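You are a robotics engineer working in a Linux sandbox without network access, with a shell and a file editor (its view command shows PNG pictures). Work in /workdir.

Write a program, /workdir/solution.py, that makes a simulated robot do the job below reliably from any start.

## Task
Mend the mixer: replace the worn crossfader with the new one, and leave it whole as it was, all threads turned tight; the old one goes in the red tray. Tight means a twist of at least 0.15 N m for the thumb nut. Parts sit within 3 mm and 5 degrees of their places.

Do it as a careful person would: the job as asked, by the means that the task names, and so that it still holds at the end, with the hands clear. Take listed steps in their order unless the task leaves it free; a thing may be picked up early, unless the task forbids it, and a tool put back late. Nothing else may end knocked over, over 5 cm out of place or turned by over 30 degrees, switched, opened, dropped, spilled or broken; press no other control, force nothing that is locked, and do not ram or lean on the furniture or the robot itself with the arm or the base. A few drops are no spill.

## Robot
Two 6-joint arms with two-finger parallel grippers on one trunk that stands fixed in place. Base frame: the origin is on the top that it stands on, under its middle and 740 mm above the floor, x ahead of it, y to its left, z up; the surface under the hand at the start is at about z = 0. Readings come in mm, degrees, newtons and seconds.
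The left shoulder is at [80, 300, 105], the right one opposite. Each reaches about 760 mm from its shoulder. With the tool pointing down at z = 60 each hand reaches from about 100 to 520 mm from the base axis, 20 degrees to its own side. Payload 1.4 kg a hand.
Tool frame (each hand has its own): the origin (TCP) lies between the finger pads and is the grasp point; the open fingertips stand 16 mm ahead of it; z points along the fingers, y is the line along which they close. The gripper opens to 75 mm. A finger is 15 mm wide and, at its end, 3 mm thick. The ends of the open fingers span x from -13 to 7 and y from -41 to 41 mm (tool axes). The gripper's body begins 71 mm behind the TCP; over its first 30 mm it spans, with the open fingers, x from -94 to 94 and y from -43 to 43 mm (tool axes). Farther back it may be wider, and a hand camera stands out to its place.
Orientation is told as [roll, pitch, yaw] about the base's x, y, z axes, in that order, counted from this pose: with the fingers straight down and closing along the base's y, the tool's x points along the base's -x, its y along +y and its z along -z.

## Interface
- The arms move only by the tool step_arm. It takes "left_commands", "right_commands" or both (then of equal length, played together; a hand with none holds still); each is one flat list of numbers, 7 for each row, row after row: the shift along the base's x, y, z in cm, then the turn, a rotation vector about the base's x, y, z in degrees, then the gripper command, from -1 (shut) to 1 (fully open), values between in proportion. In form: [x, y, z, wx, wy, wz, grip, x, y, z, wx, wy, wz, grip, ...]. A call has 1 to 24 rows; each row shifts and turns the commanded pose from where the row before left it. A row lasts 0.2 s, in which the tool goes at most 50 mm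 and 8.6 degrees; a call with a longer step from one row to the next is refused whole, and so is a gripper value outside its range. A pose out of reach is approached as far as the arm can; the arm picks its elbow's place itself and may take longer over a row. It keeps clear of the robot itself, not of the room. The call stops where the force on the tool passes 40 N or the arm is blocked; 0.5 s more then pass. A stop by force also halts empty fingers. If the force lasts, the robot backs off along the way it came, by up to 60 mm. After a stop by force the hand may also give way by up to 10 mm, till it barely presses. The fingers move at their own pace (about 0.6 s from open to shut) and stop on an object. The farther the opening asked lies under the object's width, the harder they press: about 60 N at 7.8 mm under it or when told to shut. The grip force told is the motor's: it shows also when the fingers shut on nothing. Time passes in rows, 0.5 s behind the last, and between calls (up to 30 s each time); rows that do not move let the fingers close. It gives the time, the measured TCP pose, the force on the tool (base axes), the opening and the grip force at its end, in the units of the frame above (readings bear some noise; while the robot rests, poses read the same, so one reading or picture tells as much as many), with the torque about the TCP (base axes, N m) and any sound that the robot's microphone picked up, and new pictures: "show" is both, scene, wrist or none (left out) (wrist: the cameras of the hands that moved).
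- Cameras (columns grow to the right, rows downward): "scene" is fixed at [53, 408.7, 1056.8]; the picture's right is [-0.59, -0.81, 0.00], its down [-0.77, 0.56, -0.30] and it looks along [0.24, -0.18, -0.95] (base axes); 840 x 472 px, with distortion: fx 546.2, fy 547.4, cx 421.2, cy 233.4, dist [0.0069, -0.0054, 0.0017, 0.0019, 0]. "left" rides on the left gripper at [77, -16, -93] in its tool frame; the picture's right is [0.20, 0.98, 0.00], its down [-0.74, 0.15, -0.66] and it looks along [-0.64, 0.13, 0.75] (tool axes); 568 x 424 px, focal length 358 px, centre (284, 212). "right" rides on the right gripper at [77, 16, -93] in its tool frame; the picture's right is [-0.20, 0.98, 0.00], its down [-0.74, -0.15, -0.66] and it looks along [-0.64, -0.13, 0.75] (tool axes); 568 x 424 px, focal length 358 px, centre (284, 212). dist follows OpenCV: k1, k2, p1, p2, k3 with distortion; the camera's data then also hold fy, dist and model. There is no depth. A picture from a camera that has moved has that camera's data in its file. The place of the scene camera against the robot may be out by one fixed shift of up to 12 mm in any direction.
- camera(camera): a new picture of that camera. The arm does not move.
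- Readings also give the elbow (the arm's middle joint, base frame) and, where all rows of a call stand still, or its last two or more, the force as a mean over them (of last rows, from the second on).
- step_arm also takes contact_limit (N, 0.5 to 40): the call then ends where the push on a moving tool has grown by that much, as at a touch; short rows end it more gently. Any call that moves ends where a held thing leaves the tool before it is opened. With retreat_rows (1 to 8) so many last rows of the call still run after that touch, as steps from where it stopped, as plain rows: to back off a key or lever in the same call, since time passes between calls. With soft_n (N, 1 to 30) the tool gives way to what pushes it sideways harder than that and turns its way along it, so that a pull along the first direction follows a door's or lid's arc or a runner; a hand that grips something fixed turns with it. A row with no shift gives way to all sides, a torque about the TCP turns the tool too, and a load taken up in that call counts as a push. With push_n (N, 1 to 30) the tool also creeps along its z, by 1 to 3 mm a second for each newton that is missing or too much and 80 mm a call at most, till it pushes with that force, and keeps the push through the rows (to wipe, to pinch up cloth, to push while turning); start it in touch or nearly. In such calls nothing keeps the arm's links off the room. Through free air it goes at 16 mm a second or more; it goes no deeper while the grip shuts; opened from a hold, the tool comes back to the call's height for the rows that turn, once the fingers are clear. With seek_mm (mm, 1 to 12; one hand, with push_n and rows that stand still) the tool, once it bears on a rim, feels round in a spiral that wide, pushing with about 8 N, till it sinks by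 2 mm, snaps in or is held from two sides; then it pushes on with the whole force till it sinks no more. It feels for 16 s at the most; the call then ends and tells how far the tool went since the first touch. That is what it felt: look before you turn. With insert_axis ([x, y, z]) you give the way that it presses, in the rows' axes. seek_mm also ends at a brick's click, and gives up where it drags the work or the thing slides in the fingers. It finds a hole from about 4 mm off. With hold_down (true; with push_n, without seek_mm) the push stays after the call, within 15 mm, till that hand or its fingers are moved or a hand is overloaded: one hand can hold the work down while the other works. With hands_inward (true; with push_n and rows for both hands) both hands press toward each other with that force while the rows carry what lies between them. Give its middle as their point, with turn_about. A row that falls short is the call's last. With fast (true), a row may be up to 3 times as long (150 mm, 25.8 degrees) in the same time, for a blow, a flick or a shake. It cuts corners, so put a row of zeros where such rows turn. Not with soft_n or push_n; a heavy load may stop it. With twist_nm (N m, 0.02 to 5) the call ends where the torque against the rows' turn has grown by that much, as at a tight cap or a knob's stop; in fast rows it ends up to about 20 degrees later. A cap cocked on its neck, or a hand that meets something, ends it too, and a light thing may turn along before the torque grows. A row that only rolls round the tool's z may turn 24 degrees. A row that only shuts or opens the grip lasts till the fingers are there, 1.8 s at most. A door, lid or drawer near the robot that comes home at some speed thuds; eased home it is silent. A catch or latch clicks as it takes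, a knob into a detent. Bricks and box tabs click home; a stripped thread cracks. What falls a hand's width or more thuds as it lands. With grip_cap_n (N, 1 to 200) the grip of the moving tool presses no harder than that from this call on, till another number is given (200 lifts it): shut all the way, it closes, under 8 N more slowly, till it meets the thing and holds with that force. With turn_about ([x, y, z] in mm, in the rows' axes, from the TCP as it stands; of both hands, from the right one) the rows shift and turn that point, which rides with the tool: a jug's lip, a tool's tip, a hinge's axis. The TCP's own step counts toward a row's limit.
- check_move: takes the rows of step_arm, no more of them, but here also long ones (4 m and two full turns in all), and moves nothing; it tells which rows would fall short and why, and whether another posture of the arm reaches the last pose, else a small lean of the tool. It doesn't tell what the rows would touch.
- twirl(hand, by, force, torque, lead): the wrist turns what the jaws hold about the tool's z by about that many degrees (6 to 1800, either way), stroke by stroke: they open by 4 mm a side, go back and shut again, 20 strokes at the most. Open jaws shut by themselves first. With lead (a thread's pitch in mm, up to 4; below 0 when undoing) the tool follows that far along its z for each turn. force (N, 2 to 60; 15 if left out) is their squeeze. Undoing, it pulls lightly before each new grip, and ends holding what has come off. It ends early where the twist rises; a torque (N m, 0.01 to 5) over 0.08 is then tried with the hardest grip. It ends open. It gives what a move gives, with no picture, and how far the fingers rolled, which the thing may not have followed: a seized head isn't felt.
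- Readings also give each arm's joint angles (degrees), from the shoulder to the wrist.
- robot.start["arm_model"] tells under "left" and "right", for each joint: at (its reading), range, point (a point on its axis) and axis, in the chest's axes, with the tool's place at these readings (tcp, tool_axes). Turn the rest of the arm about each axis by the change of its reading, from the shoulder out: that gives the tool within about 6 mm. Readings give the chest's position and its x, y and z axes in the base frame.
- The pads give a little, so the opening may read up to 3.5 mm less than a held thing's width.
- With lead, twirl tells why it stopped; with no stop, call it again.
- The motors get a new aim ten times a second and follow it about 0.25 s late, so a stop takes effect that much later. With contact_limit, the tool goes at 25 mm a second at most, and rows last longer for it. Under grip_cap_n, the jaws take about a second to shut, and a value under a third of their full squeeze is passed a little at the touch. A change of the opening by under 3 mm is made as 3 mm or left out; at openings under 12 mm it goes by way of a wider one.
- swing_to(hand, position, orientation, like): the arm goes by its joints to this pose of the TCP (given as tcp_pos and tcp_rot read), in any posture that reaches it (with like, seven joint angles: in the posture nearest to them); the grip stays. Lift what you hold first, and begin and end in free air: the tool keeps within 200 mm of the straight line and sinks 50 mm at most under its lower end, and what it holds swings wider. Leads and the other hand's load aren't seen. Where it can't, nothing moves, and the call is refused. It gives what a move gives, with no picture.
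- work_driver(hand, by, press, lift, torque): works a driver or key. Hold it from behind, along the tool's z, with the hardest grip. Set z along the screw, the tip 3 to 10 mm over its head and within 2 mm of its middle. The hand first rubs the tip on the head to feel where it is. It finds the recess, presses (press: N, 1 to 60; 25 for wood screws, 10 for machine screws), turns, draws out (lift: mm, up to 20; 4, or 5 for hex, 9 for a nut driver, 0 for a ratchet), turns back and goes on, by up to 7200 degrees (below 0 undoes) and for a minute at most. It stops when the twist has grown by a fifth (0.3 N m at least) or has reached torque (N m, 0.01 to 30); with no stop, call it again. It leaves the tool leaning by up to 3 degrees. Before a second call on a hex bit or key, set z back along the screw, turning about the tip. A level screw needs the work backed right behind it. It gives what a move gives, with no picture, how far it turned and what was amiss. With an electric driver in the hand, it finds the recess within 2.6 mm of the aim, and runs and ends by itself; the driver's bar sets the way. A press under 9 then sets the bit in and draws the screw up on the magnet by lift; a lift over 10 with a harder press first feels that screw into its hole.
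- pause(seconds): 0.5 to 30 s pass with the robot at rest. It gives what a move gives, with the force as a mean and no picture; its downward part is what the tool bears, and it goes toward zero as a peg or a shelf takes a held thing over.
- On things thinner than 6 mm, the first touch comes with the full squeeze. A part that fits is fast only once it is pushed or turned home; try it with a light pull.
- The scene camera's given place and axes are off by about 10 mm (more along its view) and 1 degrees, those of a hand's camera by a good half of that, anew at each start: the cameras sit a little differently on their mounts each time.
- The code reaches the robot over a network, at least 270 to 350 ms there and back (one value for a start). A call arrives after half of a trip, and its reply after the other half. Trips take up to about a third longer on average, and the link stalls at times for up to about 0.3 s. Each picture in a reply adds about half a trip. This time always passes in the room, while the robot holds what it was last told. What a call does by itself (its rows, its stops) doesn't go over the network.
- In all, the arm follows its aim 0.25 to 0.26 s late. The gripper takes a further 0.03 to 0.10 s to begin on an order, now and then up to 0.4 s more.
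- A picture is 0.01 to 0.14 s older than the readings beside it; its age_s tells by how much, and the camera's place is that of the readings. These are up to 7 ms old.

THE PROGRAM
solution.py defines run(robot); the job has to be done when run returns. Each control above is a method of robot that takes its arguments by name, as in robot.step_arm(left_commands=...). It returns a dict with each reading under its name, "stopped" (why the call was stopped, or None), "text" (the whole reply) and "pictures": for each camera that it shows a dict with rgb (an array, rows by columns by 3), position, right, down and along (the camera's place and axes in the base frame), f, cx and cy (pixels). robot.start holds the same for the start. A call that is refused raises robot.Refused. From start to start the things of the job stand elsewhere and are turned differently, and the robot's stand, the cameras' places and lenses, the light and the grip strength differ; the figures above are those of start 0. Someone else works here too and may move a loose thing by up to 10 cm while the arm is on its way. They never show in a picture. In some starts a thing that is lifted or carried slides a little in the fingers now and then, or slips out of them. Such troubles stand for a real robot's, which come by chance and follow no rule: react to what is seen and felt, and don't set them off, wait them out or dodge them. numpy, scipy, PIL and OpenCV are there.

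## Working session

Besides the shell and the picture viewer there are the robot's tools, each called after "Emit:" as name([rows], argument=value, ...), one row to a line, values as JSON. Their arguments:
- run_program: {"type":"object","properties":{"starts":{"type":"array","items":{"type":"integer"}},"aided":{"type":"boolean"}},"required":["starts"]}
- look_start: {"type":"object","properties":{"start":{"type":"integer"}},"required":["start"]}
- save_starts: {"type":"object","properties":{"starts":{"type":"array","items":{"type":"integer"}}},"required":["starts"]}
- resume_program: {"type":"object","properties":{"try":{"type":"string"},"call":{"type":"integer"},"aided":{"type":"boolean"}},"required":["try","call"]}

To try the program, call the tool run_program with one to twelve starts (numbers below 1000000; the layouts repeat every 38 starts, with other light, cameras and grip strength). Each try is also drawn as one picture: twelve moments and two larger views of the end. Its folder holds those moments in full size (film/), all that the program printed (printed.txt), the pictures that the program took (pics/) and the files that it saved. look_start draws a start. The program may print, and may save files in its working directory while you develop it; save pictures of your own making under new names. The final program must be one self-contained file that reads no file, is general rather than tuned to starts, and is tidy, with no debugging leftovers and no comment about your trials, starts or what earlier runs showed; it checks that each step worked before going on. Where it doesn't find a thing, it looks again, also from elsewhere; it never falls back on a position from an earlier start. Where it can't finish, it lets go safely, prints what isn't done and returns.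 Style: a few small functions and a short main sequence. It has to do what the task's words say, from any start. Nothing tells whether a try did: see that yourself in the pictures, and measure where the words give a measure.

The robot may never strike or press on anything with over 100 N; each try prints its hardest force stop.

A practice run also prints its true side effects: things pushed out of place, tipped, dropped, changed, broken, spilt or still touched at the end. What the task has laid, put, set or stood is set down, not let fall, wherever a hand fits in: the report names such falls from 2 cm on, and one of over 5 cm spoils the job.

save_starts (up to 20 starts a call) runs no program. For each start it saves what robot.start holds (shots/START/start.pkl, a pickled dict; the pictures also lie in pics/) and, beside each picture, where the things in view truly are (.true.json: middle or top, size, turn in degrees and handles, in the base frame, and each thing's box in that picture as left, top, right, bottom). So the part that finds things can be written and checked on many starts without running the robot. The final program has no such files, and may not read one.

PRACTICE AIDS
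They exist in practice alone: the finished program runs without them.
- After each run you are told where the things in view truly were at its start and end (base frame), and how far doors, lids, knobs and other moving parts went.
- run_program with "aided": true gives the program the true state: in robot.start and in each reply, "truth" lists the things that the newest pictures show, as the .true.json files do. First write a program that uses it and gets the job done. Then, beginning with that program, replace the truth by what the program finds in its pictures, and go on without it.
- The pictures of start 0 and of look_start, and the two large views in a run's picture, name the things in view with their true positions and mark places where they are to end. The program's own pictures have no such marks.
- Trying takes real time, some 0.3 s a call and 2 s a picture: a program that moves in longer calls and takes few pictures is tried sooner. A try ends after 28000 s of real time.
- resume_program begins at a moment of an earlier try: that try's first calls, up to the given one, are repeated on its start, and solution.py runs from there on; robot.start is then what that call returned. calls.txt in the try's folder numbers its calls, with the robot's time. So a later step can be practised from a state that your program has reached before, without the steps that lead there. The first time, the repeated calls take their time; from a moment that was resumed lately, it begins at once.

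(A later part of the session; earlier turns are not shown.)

```bash
cd /workdir && cat src/40_arm.py src/50_things.py src/55_bench.py
```

```text
# ---------------------------------------------------------------- the arms

SHOULDER, UPPER_ARM, FOREARM, WRIST_LINK, HAND = (20, 0, 105), 264, 252.2, 75, (44, 0, 164)
SHAKE = np.array([-0.5, 0.5, -0.5, 1, -1, -1])
STILL = np.zeros(6)
FELL_SHORT = "a pose is out of reach"


class Arm:
    """An arm's reach, readings and moves. A posture lists its joints' angles from the base out."""

    def __init__(self, robot, side):
        self.robot, self.side, self.reply, self.opening, self.sounds = robot, side, robot.start, 75, ""
        foot = np.add(robot.start["arm_model"][side]["point"][0], robot.start["chest position"])
        self.base = pose(*foot[:2])
        self.inward = -np.sign(foot[1])
        swing = sorted((173 * self.inward, -148 * self.inward))
        self.limits = np.array([swing, (-88, 118), (10, 161), (-74, 101.5), (-88, 88), (-118, 118)]).T
        self.mount = inv(self.tool) @ camera_pose(robot.start["pictures"][side])
        self.aim, self.droop, self.residue, self.hitch = self.tool, STILL, STILL, None

    def read(self, name):
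        return self.reply[f"{self.side}_{name}"]

    @property
    def tool(self):
        return pose(*self.read("tcp_pos"), *self.read("tcp_rot")) @ DOWN

    def tool_at(self, posture):
        swing, shoulder, elbow, wrist, sway, roll = posture
        return (self.base @ pose(yaw=swing) @ pose(*SHOULDER, pitch=shoulder) @ pose(z=UPPER_ARM, pitch=elbow)
                @ pose(z=FOREARM, pitch=wrist) @ pose(z=WRIST_LINK, roll=sway) @ pose(yaw=roll) @ pose(*HAND))

    def posture(self, tools):
        wrists = inv(self.base) @ np.asarray(tools) @ inv(pose(*HAND))
        x, y, z = np.moveaxis(wrists[..., :3, 3], -1, 0)
        swing = np.arctan2(y, x)
        cos, sin = np.cos(swing)[..., None], np.sin(swing)[..., None]
        outward = cos * wrists[..., 0, :3] + sin * wrists[..., 1, :3]
        across = cos * wrists[..., 1, :3] - sin * wrists[..., 0, :3]
        pitch = np.arctan2(outward[..., 2], wrists[..., 2, 2]) % (2 * np.pi)
        far = np.hypot(x, y) - SHOULDER[0] - WRIST_LINK * np.sin(pitch)
        high = z - SHOULDER[2] - WRIST_LINK * np.cos(pitch)
        elbow = np.arccos(np.clip((far ** 2 + high ** 2 - UPPER_ARM ** 2 - FOREARM ** 2) / (2 * UPPER_ARM * FOREARM), -1, 1))
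        shoulder = np.arctan2(far, high) - np.arctan2(FOREARM * np.sin(elbow), UPPER_ARM + FOREARM * np.cos(elbow))
        sway, roll = np.arcsin(np.clip(-across[..., 2], -1, 1)), np.arctan2(across[..., 0], across[..., 1])
        return np.degrees(np.stack([swing, shoulder, elbow, pitch - shoulder - elbow, sway, roll], -1))

    def slack(self, tools):
        """How many degrees the joints have to spare at these poses; below 0 they are out of reach."""
        posture = self.posture(tools)
        return np.minimum(posture - self.limits[0], self.limits[1] - posture).min(-1)

    def commands(self, steps):
        rows = [np.r_[step[:3] / 10, step[3:], self.opening / 37.5 - 1] for step in steps]
        return {f"{self.side}_commands": np.ravel(rows).tolist()}

    def reaches(self, path, onward=()):
        """Whether the rest of the robot lets the arm follow a path and go on through a few more poses."""
        picks = np.unique(np.linspace(0, len(path) - 1, 24 - len(onward)).round().astype(int))
        steps = steps_along([self.tool, *np.array(path)[picks], *onward])
        try:
            return "would meet" not in self.robot.check_move(**self.commands(steps))["text"]
        except self.robot.Refused:
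            return True

    def play(self, steps, look=False, **options):
        """Runs steps of shift and turn; tells whether they ran to their end.

        Rows count in tenths of a mm and of a degree, so what rounding leaves over is carried on.
        """
        sums = self.residue + np.cumsum(steps, 0)
        steps, self.residue = np.diff(sums.round(1), axis=0, prepend=0), sums[-1] - sums[-1].round(1)
        for first in range(0, len(steps), 24):
            part, show = steps[first:first + 24], "wrist" if look and first + 24 >= len(steps) else "none"
            try:
                self.reply = self.robot.step_arm(**self.commands(part), show=show, **options)
            except self.robot.Refused as refusal:
                raise Trouble(f"a move was refused ({refusal})")
            self.sounds += str(self.reply.get("heard"))
            self.hitch = self.reply["stopped"] or ("out of reach" in self.reply["text"] and FELL_SHORT)
            self.aim = self.tool if self.hitch else reduce(stepped, part, self.aim)
            if self.hitch:
                return False
        return True

    def run(self, steps, look=False, **options):
        if not self.play(steps, look, **options):
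            raise Trouble(self.hitch)

    def relax(self, lower=0):
        """Takes the aim back to where the tool is, or a little lower, so that it hardly presses."""
        self.play(split(step_between(self.aim, pose(z=-lower) @ stepped(self.tool, self.droop)), 8))

    def aims(self, postures):
        return [self.tool_at(posture) for posture in np.clip(postures, self.limits[0] + 0.5, self.limits[1] - 0.5)]

    def follow(self, path, look=False, settle=False, pace=35):
        """Moves through poses; settle ends with a fading shake, which takes the joints' friction out."""
        postures = self.posture(path) + self.posture(self.aim) - self.posture(self.tool)
        steps = [row for step in steps_along([self.aim, *self.aims(postures)]) for row in split(step, pace)]
        if settle:
            shares = np.r_[0, np.linspace(1, 0, 9) * (-1) ** np.arange(9)]
            steps += steps_along(self.aims(postures[-1] + np.outer(shares, SHAKE)))
        self.run(steps + [STILL] * look, look)
        if settle:
            self.droop = step_between(self.tool, self.aim)

    def rise(self, height, pace=6):
        """Moves the aim up or down; tells how far the tool followed."""
        before = self.tool[2, 3]
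        self.run(split(np.r_[0, 0, height, 0, 0, 0], pace))
        return self.tool[2, 3] - before

    def set_opening(self, opening, **options):
        self.opening = min(opening, 75)
        self.play([STILL], **options)

    def swept(self, start, goal):
        """The poses on the way from one pose to another when all joints turn evenly."""
        first, last = self.posture([start, goal])
        count = int(np.abs(last - first).max() / 5) + 2
        return [self.tool_at(posture) for posture in np.linspace(first, last, count)[1:]]

    def bearing(self, point):
        x, y, _ = apply(inv(self.base), point)
        return np.degrees(np.arctan2(y, x)), np.hypot(x, y)

    def lookout(self, swing, radius=120):
        """A high pose near the arm's foot, with the camera looking outward."""
        return self.base @ pose(yaw=np.clip(swing, *self.limits[:, 0] * 0.95)) @ pose(radius, 0, 150) @ DOWN

    def scan(self, swings):
        """The views from lookouts at these swings toward the other arm."""
        views = []
        for swing in swings:
            self.follow(self.swept(self.tool, self.lookout(swing * self.inward)), look=True)
            views.append(self.view())
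        return views

    def view(self):
        if self.side not in self.reply["pictures"]:
            self.play([STILL], look=True)
        hand = fingers(self.read("finger_gap")) + PALM
        return View(self.reply["pictures"][self.side], self.tool @ self.mount, [(hand, self.tool)])

    def calibrate(self, views):
        """Corrects the camera's mount by the open fingers, which stand out in the mean of these views."""
        mean = View({**self.robot.start["pictures"][self.side], "rgb": np.mean([v.rgb for v in views], 0)}, self.mount)
        trials = [fit(mean, fingers(75), pose(4 * k, 0, -5 * k), (5, 5, 5, 0.3, 0.3, 0.3), search=30) for k in (-1, 0, 1)]
        self.mount = inv(max(trials, key=lambda trial: trial[1])[0]) @ self.mount
        for view in views:
            view.camera = view.hand[0][1] @ self.mount


def split(step, pace):
    count = int(max(norm(step[:3]) / pace, norm(step[3:]) / 8)) + 1
    return [step / count] * count


# ---------------------------------------------------------------- the things of the job

UPRIGHT = pose()
LYING = pose(0, -11, 10, roll=-90)
HALF_TURNS, ANY_TURN = (0, 180), range(0, 360, 15)


@dataclass
class Grip:
    """A pose of the hand on a thing. Its cost grows when it has failed."""
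    pose: np.ndarray
    width: float
    lean: float
    cost: float = 0


def grips(tips, yaws, width, leans=(0, 10, -10, 20, -20, 30, -30), frame=UPRIGHT, cants=(0,)):
    """Grips with the fingertips at a point, leaning about the line along which they close or canted across it."""
    return [Grip(frame @ pose(*tips, cant, 0, yaw) @ pose(pitch=lean) @ pose(z=16) @ DOWN, width, abs(lean) + 3 * abs(cant))
            for yaw in yaws for lean in leans for cant in cants]


class Thing:
    """Something on the bench. Its frame lies in the middle of its foot.

    turns are those that leave it looking the same, rests the ways it can lie; seat is its place in
    the mixer, and entry the height over the seat at which it still hangs free. body is its look in
    the fingers' shadow, hued what stands out from the mat by its hue, and slip how far it may be
    off in a grip, along and about the tool's axes.
    """
    shape = body = hued = tint = seat = place = None
    grips, turns, rests, entry, sag, raised, least_score = (), HALF_TURNS, (UPRIGHT,), 0, 0, 0, 0.6
    slip = (2, 0.1, 0.5, 0.05, 1, 0.05)

    def __init__(self, name, size, **traits):
        self.name, self.size = name, np.array(size, float)
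        vars(self).update(traits)

    @property
    def small(self):
        """Whether the thing is too small for one picture to tell its distance."""
        return self.size.max() < 40

    @property
    def level(self):
        return apply(self.place, self.points)[:, 2].min()

    def patch(self, rest):
        """The middle and the extent of what shows in the thing's tint when it rests that way."""
        if self.hued and self.small:
            return np.array([0, 0, self.size[2]]), self.size * 0.8
        return apply(rest, (0, 0, self.size[2] / 2)), np.abs(rest[:3, :3]) @ self.size

    @property
    def points(self):
        xs, ys = (np.linspace(-length / 2, length / 2, int(length / 30) + 2) for length in self.size[:2])
        return np.array([(x, y, z) for x in xs for y in ys for z in (0, self.size[2])])

    def distance(self, points):
        return outside(points, self.place, self.size)


def outside(points, place, size):
    """How far points lie outside a box that stands at a place."""
    beyond = np.abs(apply(inv(place @ pose(z=size[2] / 2)), points)) - np.divide(size, 2)
    return norm(np.maximum(beyond, 0), axis=-1) + np.minimum(beyond.max(-1), 0)


def cap(name, colour, seat):
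    ways = grips((0, 0, 5), (0, 180), 13.5) + grips((0, 0, 5), (90, 270), 23.4)
    body, stripe = block(0, 0, 0.3, 17.8, 23.4, 13.4, colour), face(oblong(0, 0, 18.1, 21.5, 2.5), WHITE)
    return Thing(name, (24, 14, 18), shape=body + stripe, body=body, tint=colour, grips=ways, seat=seat, entry=13)


def nut(name, seat):
    ways, top = grips((0, 0, 6), ANY_TURN, 23.4), face(circle(0, 0, 15.65, 23, 24), GREY)
    return Thing(name, (24, 24, 16), shape=nut_shape(), hued=top, tint=BLACK, grips=ways, seat=seat, entry=19, turns=ANY_TURN)


def crossfader(name, colour, tint):
    """Its grips: upright across its width, lying across its height, and lying by its lever."""
    shape = fader_shape(colour)
    ways = grips((0, 0, 9), HALF_TURNS, 19.1) + grips((0, 19.5, 7.5), [90], 7.8, [37], inv(LYING))
    for x, yaw in ((17, 0), (-17, 180)):
        ways += grips((x, 0, 5), [yaw], 21.4, frame=inv(LYING))
        ways += grips((x, 0, 10), [yaw], 23.5, range(-24, 25, 8), inv(LYING), (14, -14, 19, -19, 24, -24))
    return Thing(name, (84, 20, 22), shape=shape, hued=shape, tint=tint, grips=ways, seat=pose(0, -107, 35),
                 entry=16, rests=(UPRIGHT, LYING), slip=(2, 0.1, 2, 0.05, 2, 0.05))


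def red_tray():
    return Thing("red tray", (150, 110, 25), shape=tray_shape(), tint=RED)


class Mixer(Thing):
    """The case with the parts that sit on it."""

    def __init__(self):
        super().__init__("mixer", (220, 300, 81), tint=SILVER, turns=[0], least_score=0.25, case=case_shape())
        ribs = grips((-94.3, 9, 6), (90, 270), 11.6) + grips((94.3, 9, 6), (90, 270), 11.6)
        self.plate = Thing("face plate", (218, 147, 20), shape=plate_shape(), tint=SILVER, grips=ribs, turns=[0],
                           seat=pose(0, -75, 58), entry=23, sag=10, least_score=0.25, slip=(2, 0.5, 2, 1.5, 4, 1))
        self.caps = [cap("left cap", BLACK, pose(-36, -38, 63)), cap("right cap", BLACK, pose(36, -38, 63)),
                     cap("red cap", RED, pose(0, -107, 63, yaw=90))]
        self.nuts = [nut("left nut", pose(-85, -122, 61)), nut("right nut", pose(85, -122, 61))]
        self.fader = crossfader("worn crossfader", BEIGE, SILVER)
        self.parts = [self.fader, self.plate, *self.nuts, *self.caps]

    @property
    def shape(self):
        hidden = self.parts[:1] if self.plate in self.parts else []
        return self.case + total(part.shape.at(pose(z=part.raised) @ part.seat) for part in self.parts if part not in hidden)

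    def patch(self, rest):
        return self.plate.patch(self.plate.seat @ pose(z=-7))

    def distance(self, points):
        boxes = ((0, (220, 300, 61)), (-75, (200, 125, 81)), (82, (120, 110, 76)))
        return np.min([outside(points, self.place @ pose(y=y), size) for y, size in boxes], 0)


# ---------------------------------------------------------------- finding things

def merit(view, shape, place, others):
    """How well a shape's pixels have the right tints, each tint counting for itself; less where few of them show."""
    colours, _, owner = render(view, [(shape.shaded(place, 0), place), *view.hand, *others])
    colours, (red, blue, green, light, dark) = colours[owner == 0], view.tints[:, owner == 0]
    wanted = np.r_[tints_of(colours) & colours.any(1), [~colours.any(1)]]
    right = [red, blue, green, np.maximum(light, 0.6 * dark), np.maximum(dark, 0.4 * light), ~green]
    counts = wanted.sum(1)
    shares = (wanted * right).sum(1) / np.sqrt(counts + 20)
    return shares.sum() / (counts / np.sqrt(counts + 20) + 0.1).sum() * min(len(colours) / 3000, 1) ** 0.15


def sightings(view, thing, others, middle, radius):
    """The poses at which a patch of the thing's tint and size shows best, with their scores."""
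    votes = view.votes(thing.tint, others)
    for rest in thing.rests:
        centre, extent = thing.patch(rest)
        cell = max(extent[:2].min() / 20, radius / 200)
        inner = (extent[:2] / cell / 2).round().astype(int) * 2 + 1
        outer = inner + 2 * (inner.min() // 4 + 1)
        peaks = []
        for yaw in range(0, 180, 6):
            corner = pose(*middle[:2], middle[2] + centre[2], yaw=yaw) @ pose(-radius, -radius)
            grid = view.overhead(votes, corner, cell, int(2 * radius / cell))
            inside, around = (cv2.boxFilter(grid, -1, box.tolist(), None, (-1, -1), False, cv2.BORDER_CONSTANT) for box in (inner, outer))
            scores = inside / inner.prod() - 0.5 * (around - inside) / (outer.prod() - inner.prod())
            for _ in range(3):
                _, score, _, spot = cv2.minMaxLoc(scores)
                peaks.append((score, corner @ pose(*np.multiply(spot, cell))))
                cv2.circle(scores, spot, int(inner.max()), -1, -1)
        kept = []
        for score, place in sorted(peaks, key=lambda peak: -peak[0]):
            known = [norm((place - k)[:2, 3]) < 0.6 * extent.max() and abs(place[0, :2] @ k[0, :2]) > 0.7 for k in kept]
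            if score > thing.least_score and len(kept) < 4 and not any(known):
                kept.append(place)
                flips = [0] if 180 in thing.turns and rest is UPRIGHT else HALF_TURNS
                yield from ((score, place @ pose(yaw=flip) @ pose(*-centre) @ rest) for flip in flips)


def measure(view, thing, guess, doubt, others, search, centre=UPRIGHT):
    """The pose of a thing near a guess, and how sure it is (0 to 1).

    doubt tells how far the guess may be off at a centre on the thing: across, up, in tilt and in turn.
    A picture hardly tells the distance of a small thing or the roll of a slim one, so these are kept.
    """
    guess, shape = guess @ centre, thing.shape.at(inv(centre))
    (across, up, tilt, turn), upright = doubt, np.abs(guess[2, :3])
    up, tilt = 0.1 if thing.small else up, np.where([np.delete(thing.size, k).max() < 40 for k in range(3)], 0.1, tilt)
    spread = np.r_[across + (up - across) * upright, tilt + (turn - tilt) * upright]
    trials = []
    for image, look in [(view, shape)] + ([(view.hues, thing.hued)] if thing.hued else []):
        place, quality = fit(image, look, guess, spread, view.hand + others, search)
        trials.append((place @ inv(centre), quality * merit(view, look, place, others)))
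    return max(trials, key=lambda trial: trial[1])


def find(views, thing, others=()):
    """The pose at which a thing is most surely seen in these views, or None. Likely poses count more."""
    others, middle, radius, trials = list(others), (250, 0, 0), 600, []
    if thing.place is not None:
        middle, radius = np.r_[thing.place[:2, 3], thing.level], 130 + thing.size.max() / 2
        trials = [(1.15, thing.place, view) for view in views]
    found = [(score, place, view) for view in views for score, place in sightings(view, thing, others, middle, radius)]
    for _, place, view in sorted(found, key=lambda entry: -entry[0])[:40]:
        if thing.place is None:
            trials.append((1.15 if place[2, 2] < 0.5 else 1, place, view))
        else:
            trials.append((1 if norm(place[:2, 3] - middle[:2]) < 25 + thing.size.max() else 0.6, place, view))
    best = (0, None)
    for weight, place, view in trials:
        place, score = measure(view, thing, place, (20, 7, 1.5, 7), others, 24)
        if score > 0.15:
            place, score = measure(view, thing, place, (20, 7, 1.5, 7), others, 8)
        if score > 0.3:
            best = max(best, (weight * score, place), key=lambda trial: trial[0])
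    return best[1]


# ---------------------------------------------------------------- room on the bench

class Site(namedtuple("Site", "places bonus host")):
    """Places to choose from, in the frame of the thing that hosts them, if any."""

    @property
    def frame(self):
        return self.host.place if self.host else UPRIGHT


def robot_parts(arm, other):
    """What one arm has to keep clear of: the camera's mast, its own foot and the other arm at rest."""
    mast = [Thing("mast", size, place=pose(-40, -5)) for size in ((100, 100, 70), (50, 50, 800))]
    return mast + [Thing("foot", (80, 80, 135), place=arm.base), Thing("arm", (260, 120, 600), place=other.base @ pose(70))]


class Bench:
    """Where the mat is free, and how far points are from what is known or may be in the way."""
    CORNER, CELL, COUNT = np.array([-600, -900]), 5, 360

    def __init__(self, views, things, fixtures):
        self.things, self.fixtures = things, fixtures
        known = [(thing.shape, thing.place) for thing in things]
        across, along = np.meshgrid(*[np.arange(self.COUNT) * self.CELL] * 2)
        self.cells = np.dstack([across + self.CORNER[0], along + self.CORNER[1], 0 * across])
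        tally = np.zeros(across.shape)
        for view in views:
            ahead = apply(inv(view.camera), self.cells)[..., 2] > 0
            weight = 1 / (1 + (norm(self.cells[..., :2] - view.camera[:2, 3], axis=-1) / 250) ** 4) if view.hand else 0.2
            tally += ahead * weight * view.overhead(view.votes(MAT, known), pose(*self.CORNER), self.CELL, self.COUNT)
        mat = cv2.medianBlur((tally > 0.05).astype(np.uint8), 3) > 0
        beside = self.room(self.cells[..., None, :])
        self.mat, self.open = self.depth(mat), self.depth(mat | (beside < 50) | ((beside < 150) & (tally > -0.05)))

    def depth(self, region):
        """How far each cell lies inside a region; below 0 outside it."""
        inside, outside = (cv2.distanceTransform(part.astype(np.uint8), cv2.DIST_L2, 5) for part in (region, ~region))
        return (inside - outside) * self.CELL

    def least(self, chart, points):
        cells = np.clip((points[..., :2] - self.CORNER) / self.CELL + 0.5, 0, self.COUNT - 1).astype(int)
        return chart[cells[..., 1], cells[..., 0]].min(-1)

    def room(self, points, skipped=()):
        return np.min([thing.distance(points).min(-1) for thing in self.things + self.fixtures if thing not in skipped], 0)

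    def comfort(self, points, skipped=()):
        """Up to 25 for sets of points well clear of everything; below 0 where they may touch."""
        room = np.minimum(self.room(points, skipped) - 5, 25)
        return np.minimum(room, 5) + np.clip(room - 5, 0, 20) * 0.5 * (1 + np.clip(self.least(self.open, points) / 30, -1, 1))

    def spots(self, thing, rest, base, near):
        """The places on the mat around an arm's base at which a thing would lie well."""
        cells = self.cells[::4, ::4][self.mat[::4, ::4] > thing.size.min() / 2 + 12]
        cells = cells[norm(cells - base[:3, 3], axis=1) < 480]
        places = np.tile([pose(yaw=yaw) @ rest for yaw in range(0, 360, 15)], (len(cells), 1, 1, 1))
        places[..., :3, 3] += cells[:, None]
        places = places.reshape(-1, 4, 4)
        points = apply(places, thing.points)
        margin = np.minimum(self.least(self.mat, points), self.room(points, [thing]) - 10)
        handy = np.interp(norm(places[:, :2, 3] - base[:2, 3], axis=1), (100, 200, 380, 480), (0, 10, 10, 2))
        bonus = np.minimum(margin, 35) + handy - 0.03 * norm(places[:, :2, 3] - near[:2], axis=1)
        return Site(places[margin > 10], bonus[margin > 10], None)
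```

```bash
cd /workdir && cat src/60_hand.py
```

```text
# ---------------------------------------------------------------- taking and setting down

PLAY, HOVER, STROKE = 18, 60, 135
CLOSE, NEAR, ROUGH = ((3, 3, 1, 1.5), 8), ((5, 4, 2, 4), 20), ((15, 10, 3, 4), 44)


def hand_points(gap):
    """Points on the outside of the hand and wrist, in the tool's frame; the first four are its tips."""
    fingers_side = np.linspace([(x, gap / 2 + 3, 16) for x in (-6.5, 6.8)], [(x, gap / 2 + 25, -66) for x in (-78, 6.8)], 5)
    body = [(x, 43, -71) for x in (-94, -47, 47, 94)] + [(100, 35, -115), (-85, 35, -170), (0, 35, -170), (-44, 35, -250)]
    side = np.r_[fingers_side.reshape(-1, 3), body]
    return np.stack([side, side * (1, -1, 1)], 1).reshape(-1, 3)


def levelled(thing):
    """A thing's place without the errors in its tilt and height."""
    up = thing.place[:3, np.abs(thing.place[2, :3]).argmax()]
    place = stepped(thing.place, np.r_[0, 0, 0, np.degrees(np.cross(up * np.sign(up[2]), (0, 0, 1)))])
    return pose(z=-apply(place, thing.points)[:, 2].min()) @ place


class Hand:
    """Plans grips and routes for one arm, measures things with its camera and knows what it holds."""

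    def __init__(self, arm, bench, mixer):
        self.arm, self.bench, self.mixer = arm, bench, mixer
        self.held = self.grip = self.as_taken = self.in_hand = None
        self.barred = []

    def place_of(self, thing):
        if thing is self.held:
            return self.arm.tool @ self.in_hand
        return self.mixer.place @ pose(z=thing.raised) @ thing.seat if thing in self.mixer.parts else thing.place

    def seats(self, thing):
        return Site(np.array([thing.seat @ pose(yaw=turn) for turn in thing.turns]), 0, self.mixer)

    def spots(self, thing, rest=UPRIGHT):
        """The places on the mat for a thing; those in the room that the face plate will need count less."""
        plate = self.mixer.plate
        site = self.bench.spots(thing, rest, self.arm.base, apply(self.mixer.place, (0, -75, 0)))
        kept = thing is not plate and plate in self.mixer.parts and self.best(plate, self.spots(plate))
        if kept:
            site.bonus[:] -= np.interp(outside(apply(site.places, thing.points), kept[1], plate.size).min(-1), (25, 50), (40, 0))
        return site

    def site_of(self, thing):
        return Site(thing.seat[None], 0, self.mixer) if thing in self.mixer.parts else Site(levelled(thing)[None], 0, None)

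    def tools(self, thing, site, grip):
        """The hand's poses for a grip at a site's places; for a nut on its stud, all through a stroke."""
        turns = np.linspace(0, -STROKE, 4) if site.host is self.mixer and thing in self.mixer.nuts else [0]
        places = levelled(site.host) @ site.places if site.host else site.places
        return np.array([places @ pose(yaw=turn) @ grip.pose for turn in turns])

    def rate(self, thing, site, grip):
        """How well the hand can hold a thing with this grip at a site's places; -inf where it can't."""
        tools = self.tools(thing, site, grip)
        slack = [self.arm.slack(pose(z=lift) @ tools) for lift in (0, 20, 45, 75)]
        reach = np.min([*slack[0], *slack[1], slack[2 if site.host else 1][0]], 0) - 2
        usable = (reach > 0) & (tools[0, :, 2, 2] < -0.66)
        for barred in self.barred:
            usable &= norm(apply(tools[0], np.eye(3) * 100) - apply(barred, np.eye(3) * 100), axis=-1).max(-1) > 15
        points = apply(tools[:, usable], hand_points(grip.width + PLAY))
        comfort = np.minimum(self.bench.comfort(points, [thing, site.host]), 2 * self.bench.room(points[..., 16:, :], [thing]) - 8)
        comfort[points[..., 4:, 2].min(-1) < 6] = -1
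        crowding = np.interp(self.bench.room(points, self.bench.things), (0, 70), (25, 0))
        scores = np.full(len(usable), -np.inf)
        scores[usable] = np.where(comfort > 0, comfort - crowding, -np.inf).min(0)
        scores += np.interp(reach, (0, 5, 25), (0, 15, 18)) + np.clip(slack[2][0], -6, 0) + np.clip(slack[3][0], -3, 3) + site.bonus - 0.25 * grip.lean
        if site.host is self.mixer:
            scores -= 0.06 * norm(apply(tools, [(-130, 0, 0)])[..., 0, :2] - self.mixer.place[:2, 3], axis=-1).mean(0)
        return scores

    def ease(self, thing, grip):
        """How well the hand can take a thing from where it is."""
        return self.rate(thing, self.site_of(thing), grip)[0] - grip.cost

    def before(self, thing, site, later):
        """A site whose places also count by how well the thing can go on from them to a later one."""
        ways = [grip for grip in thing.grips if (site.places[:1] @ grip.pose)[:, 2, 2].sum() < 0 and grip.lean < 40]
        bonus = np.max([self.rate(thing, site, grip) + self.rate(thing, later, grip).max(initial=-np.inf) for grip in ways], 0)
        return Site(site.places[bonus > -np.inf], bonus[bonus > -np.inf], None)

    def best(self, thing, site):
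        """The grip and the place of a site that suit each other best, or None."""
        if thing is self.held:
            ways = [(0, self.grip)]
        else:
            ways = [(self.ease(thing, grip), grip) for grip in thing.grips]
        best, limit = (-np.inf, None), 46 + np.max(site.bonus, initial=-99)
        for score, grip in sorted(ways, key=lambda way: -way[0]):
            if score + limit - 0.25 * grip.lean > best[0] + 1 and len(site.places):
                scores = score + self.rate(thing, site, grip)
                best = max(best, (scores.max(), (grip, site.places[scores.argmax()])), key=lambda option: option[0])
        return best[1]

    def gets_to(self, thing, site, grip):
        """Asks the robot whether its body is in the way of a grip, and bars the grip there if so."""
        tools = self.tools(thing, site, grip)[:, 0]
        if self.route(self.above(tools[0], HOVER), tools):
            return True
        self.barred.append(tools[0])
        return False

    def choose(self, thing, site):
        """The best grip and place that the arm gets to, or None."""
        for _ in range(30):
            choice = self.best(thing, site)
            if choice is None:
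                return None
            grip, goal = choice[0], Site(choice[1][None], 0, site.host)
            if (thing is self.held or self.gets_to(thing, self.site_of(thing), grip)) and self.gets_to(thing, goal, grip):
                return choice
        return None

    def plan(self, thing, site):
        choice = self.choose(thing, site)
        if choice is None:
            raise Trouble(f"there is no way to move the {thing.name}")
        return choice

    def above(self, tool, height):
        """The pose that far over another, or as far over it as the arm reaches."""
        options = [pose(z=lift) @ tool for lift in np.arange(height, 0, -5)]
        return next((option for option in options if self.arm.slack(option) > 2), tool)

    def climb(self, tool, points, height):
        """Two poses that lift the points over a height: straight up, then by the shoulder."""
        top = high = self.above(tool, height - apply(tool, points)[:, 2].min())
        for lift in range(2, 30, 2):
            if apply(high, points)[:, 2].min() < height - 2:
                high = self.arm.tool_at(self.arm.posture(top) - (0, lift, 0, 0, 0, 0))
        return [top, high]

    def route(self, goal, onward=()):
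        """The best way to a pose, over everything on the bench, that the robot's body allows; or None."""
        arm, points, routes = self.arm, hand_points(self.arm.opening), []
        if self.held:
            points = np.r_[points, apply(self.in_hand, self.held.points)]
        for height in (108, 145):
            first, last = self.climb(arm.tool, points, height), self.climb(goal, points, height)[::-1]
            swings = arm.posture([arm.tool, goal])[:, 0]
            for radius in (None, 230, 130):
                stops = first + [arm.lookout(swing, radius) for swing in swings if radius] + last
                path = [stops[0]] + [step for a, b in zip(stops, stops[1:]) for step in arm.swept(a, b)]
                comfort = self.bench.comfort(apply(np.array(path), points))
                routes.append((comfort.min() + comfort.mean() - 0.1 * len(path), path + [goal]))
        ranked = sorted(routes, key=lambda route: -route[0])
        return next((path for _, path in ranked if arm.reaches(path, onward)), None)

    def travel(self, goal):
        """Goes to a pose, and ends with a picture; where the arm falls short, it plans anew from there."""
        for tries_left in (2, 1, 0):
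            path = self.route(goal)
            if path is None:
                raise Trouble("the robot's body is in the way")
            try:
                return self.arm.follow(path, look=True, settle=True)
            except Trouble:
                if self.arm.hitch is not FELL_SHORT or not tries_left:
                    raise

    @property
    def resting(self):
        return not self.held and norm(self.arm.tool - self.arm.lookout(0)) < 15

    def rest(self):
        if not self.resting:
            self.travel(self.arm.lookout(0))

    def surroundings(self, skipped):
        things = [thing for thing in [*self.bench.things, self.held] if thing not in (None, skipped)]
        return [(thing.shape, self.place_of(thing)) for thing in things]

    def track(self, thing, scope=CLOSE, least=0.2):
        """Measures a loose thing, or the mixer around a part's seat, close to where it was."""
        subject, centre = (thing, UPRIGHT) if thing in self.bench.things else (self.mixer, thing.seat)
        place, score = measure(self.arm.view(), subject, subject.place, scope[0], self.surroundings(subject), scope[1], centre)
        if score > least:
            subject.place = place
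        return score > least

    def locate(self, thing):
        """Finds a loose thing again, from here or else from elsewhere."""
        old = thing.place
        for view in self.views_of(old[:3, 3]):
            place = find([view], thing, self.surroundings(thing))
            if place is not None:
                turns = thing.turns if place[2, 2] > 0.9 else [0]
                thing.place = min((place @ pose(yaw=turn) for turn in turns), key=lambda new: norm(new[:3, :3] - old[:3, :3]))
                return
        raise Trouble(f"the {thing.name} is not to be seen")

    def views_of(self, point):
        yield self.arm.view()
        self.arm.opening = self.arm.opening if self.held else 75
        swing, radius = self.arm.bearing(point)
        for nearer, aside in ((110, 0), (170, 60), (170, -60), (50, 70), (50, -70)):
            path = self.route(self.arm.lookout(swing + np.degrees(aside / radius), np.clip(radius - nearer, 120, 290)))
            if path:
                self.arm.follow(path, look=True, settle=True)
                yield self.arm.view()

    def inspect(self):
        """Measures how the held thing sits in the fingers, whose shadow hides what is printed on it."""
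        view, shape = self.arm.view(), (self.held.body or self.held.shape).at(self.as_taken)
        others = view.hand + self.surroundings(self.held)
        for search, least in ((0, 0.4), (30, 0.5)):
            place, quality = fit(view, shape, self.arm.tool, self.held.slip, others, search, 100)
            if quality > least:
                self.in_hand = inv(self.arm.tool) @ place @ self.as_taken
                return

    def confirm(self, thing):
        """Measures a loose thing or a part's seat anew; tells whether it is about where it was."""
        subject = thing if thing in self.bench.things else self.mixer
        old, tool = subject.place, self.arm.tool
        if subject is not self.mixer or not self.track(thing, ROUGH, 0.35):
            self.locate(subject)
        change = step_between(old, subject.place)
        return norm(change[:2]) < 20 and norm(change[3:]) < 15 and norm(self.arm.tool - tool) < 2

    def hover(self, thing, tool, height=HOVER):
        """Brings the hand over a pose on a thing; tells whether the thing is about where it was."""
        self.travel(self.above(self.place_of(thing) @ tool, height))
        return self.confirm(thing)

    def approach(self, thing, site):
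        """Brings the open hand over a thing that is to go to a site; gives the grip for it."""
        for _ in range(4):
            self.grip = self.plan(thing, site)[0]
            self.arm.opening = self.grip.width + PLAY
            if self.hover(thing, self.grip.pose):
                return self.grip
        raise Trouble(f"the {thing.name} is never where it was")

    def feel_level(self, thing, grip):
        """Touches the mat on both sides of a small thing, to learn how far from the camera it was seen."""
        sight = apply(thing.place, (0, 0, 10)) - (self.arm.tool @ self.arm.mount)[:3, 3]
        self.arm.follow([pose(z=18) @ thing.place @ grip], settle=True, pace=12)
        if not self.push(-5, 70, lambda lag: lag > 8):
            raise Trouble(f"there is nothing under the {thing.name}")
        level = apply(self.arm.tool, hand_points(self.arm.opening)[:4])[:, 2].min()
        thing.place = pose(*sight * (level - thing.level) / sight[2]) @ thing.place
        self.arm.relax(-6)

    def close_in(self, thing, grip, height=25):
        """Brings the open fingers around a thing, from a height, till they get no closer."""
        misses = [np.inf]
        for back in (height, 0, 0, 0, 0):
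            self.arm.follow([self.place_of(thing) @ grip @ pose(z=-back)], look=True, settle=True, pace=12)
            if not self.track(thing, NEAR if back else CLOSE):
                raise Trouble(f"the {thing.name} is not where it was")
            miss = step_between(self.arm.tool, self.place_of(thing) @ grip)
            misses.append(norm(miss[:3]))
            if (misses[-1] < 1.3 and norm(miss[3:]) < 2) or (len(misses) > 3 and misses[-1] > 0.8 * misses[-2]):
                break
        if misses[-1] > 4:
            raise Trouble(f"the fingers do not get around the {thing.name}")

    def shut(self, thing, grip):
        """Shuts the fingers, which square the thing up and centre it between them."""
        offset = to_twist(inv(self.arm.tool) @ self.place_of(thing) @ grip.pose)
        self.grip, self.as_taken = grip, to_pose(offset * (1, 0, 1, 0, 1, 0)) @ inv(grip.pose)
        self.arm.set_opening(0, grip_cap_n=200)
        if not self.grips_it():
            raise Trouble(f"the fingers missed the {thing.name}")

    def grips_it(self):
        return self.arm.opening == 0 and abs(self.arm.read("finger_gap") - self.grip.width) < 2.5

    def hold(self, thing):
        (self.mixer.parts if thing in self.mixer.parts else self.bench.things).remove(thing)
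        self.held, self.in_hand = thing, self.as_taken

    def pick_up(self, thing, site):
        grip = self.approach(thing, site)
        if thing.small:
            self.feel_level(thing, grip.pose)
        self.close_in(thing, grip.pose, 8 if thing.small else 25)
        self.shut(thing, grip)
        self.hold(thing)
        self.arm.follow([self.above(self.arm.tool, 45 + thing.sag)], pace=10)

    def push(self, step, most, done):
        """Moves the aim up or down in steps, with the hand kept straight, till done(lag); tells if so."""
        arm, start = self.arm, self.arm.tool
        for aim in np.arange(step, np.sign(step) * (most + 1), step):
            ran = arm.play([np.r_[0, 0, step, np.clip(0.8 * step_between(arm.tool, start)[3:], -1, 1)]])
            if done(abs(aim - (arm.tool[2, 3] - start[2, 3]))):
                return True
            if not ran:
                raise Trouble(arm.hitch)
        return False

    def let_go(self, seated=False):
        """Opens the fingers, rises and takes a picture."""
        if self.held:
            self.held.place = self.place_of(self.held)
            (self.mixer.parts if seated else self.bench.things).append(self.held)
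            self.held = None
        if self.arm.opening == 0:
            self.arm.set_opening(max(self.grip.width, self.arm.read("finger_gap")) + PLAY)
        self.arm.follow([self.above(self.arm.tool, 50)], look=True, pace=12)

    def carry(self, site):
        """Brings the held thing over the best of a site's places, and gives that place."""
        for _ in range(4):
            place, old = self.plan(self.held, site)[1], site.frame
            self.travel(self.above(old @ place @ inv(self.in_hand), 50))
            self.inspect()
            if not site.host or self.held is self.mixer.plate or self.confirm(self.held if site.host is self.mixer else site.host):
                return place
        raise Trouble(f"the {site.host.name} is never where it was")

    def lower(self):
        """Lets the held thing down till something bears it, lets go, and looks how it lies."""
        thing = self.held
        if not self.push(-5, 160, lambda lag: lag > 8 + thing.sag):
            raise Trouble(f"there is nothing under the {thing.name}")
        self.arm.relax(3 + thing.sag)
        self.let_go()
        thing.place = pose(z=thing.level) @ levelled(thing)
        self.locate(thing)

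    def set_down(self, site):
        place = self.carry(site)
        self.arm.follow([self.above(site.frame @ place @ inv(self.in_hand), 18 + self.held.sag)], settle=True, pace=12)
        self.lower()

    def put_aside(self):
        """Sets the held thing down on the mat, or right here if the arm gets to no free place."""
        for rest in sorted(self.held.rests, key=lambda rest: -rest[2, :3] @ self.place_of(self.held)[2, :3]):
            site = self.spots(self.held, rest)
            if self.choose(self.held, site):
                return self.set_down(site)
        self.lower()

    def recover(self):
        """Gets clear after a step went wrong; puts down what the fingers hold, and looks for what has left them."""
        if self.resting:
            return
        thing = self.held
        if self.grip:
            self.grip.cost += 6
        self.arm.relax()
        if thing and self.grips_it():
            self.arm.follow([self.above(self.arm.tool, 30)], pace=8)
            return self.put_aside()
        self.let_go()
        if thing:
            thing.place = levelled(thing)
            self.locate(thing)
```

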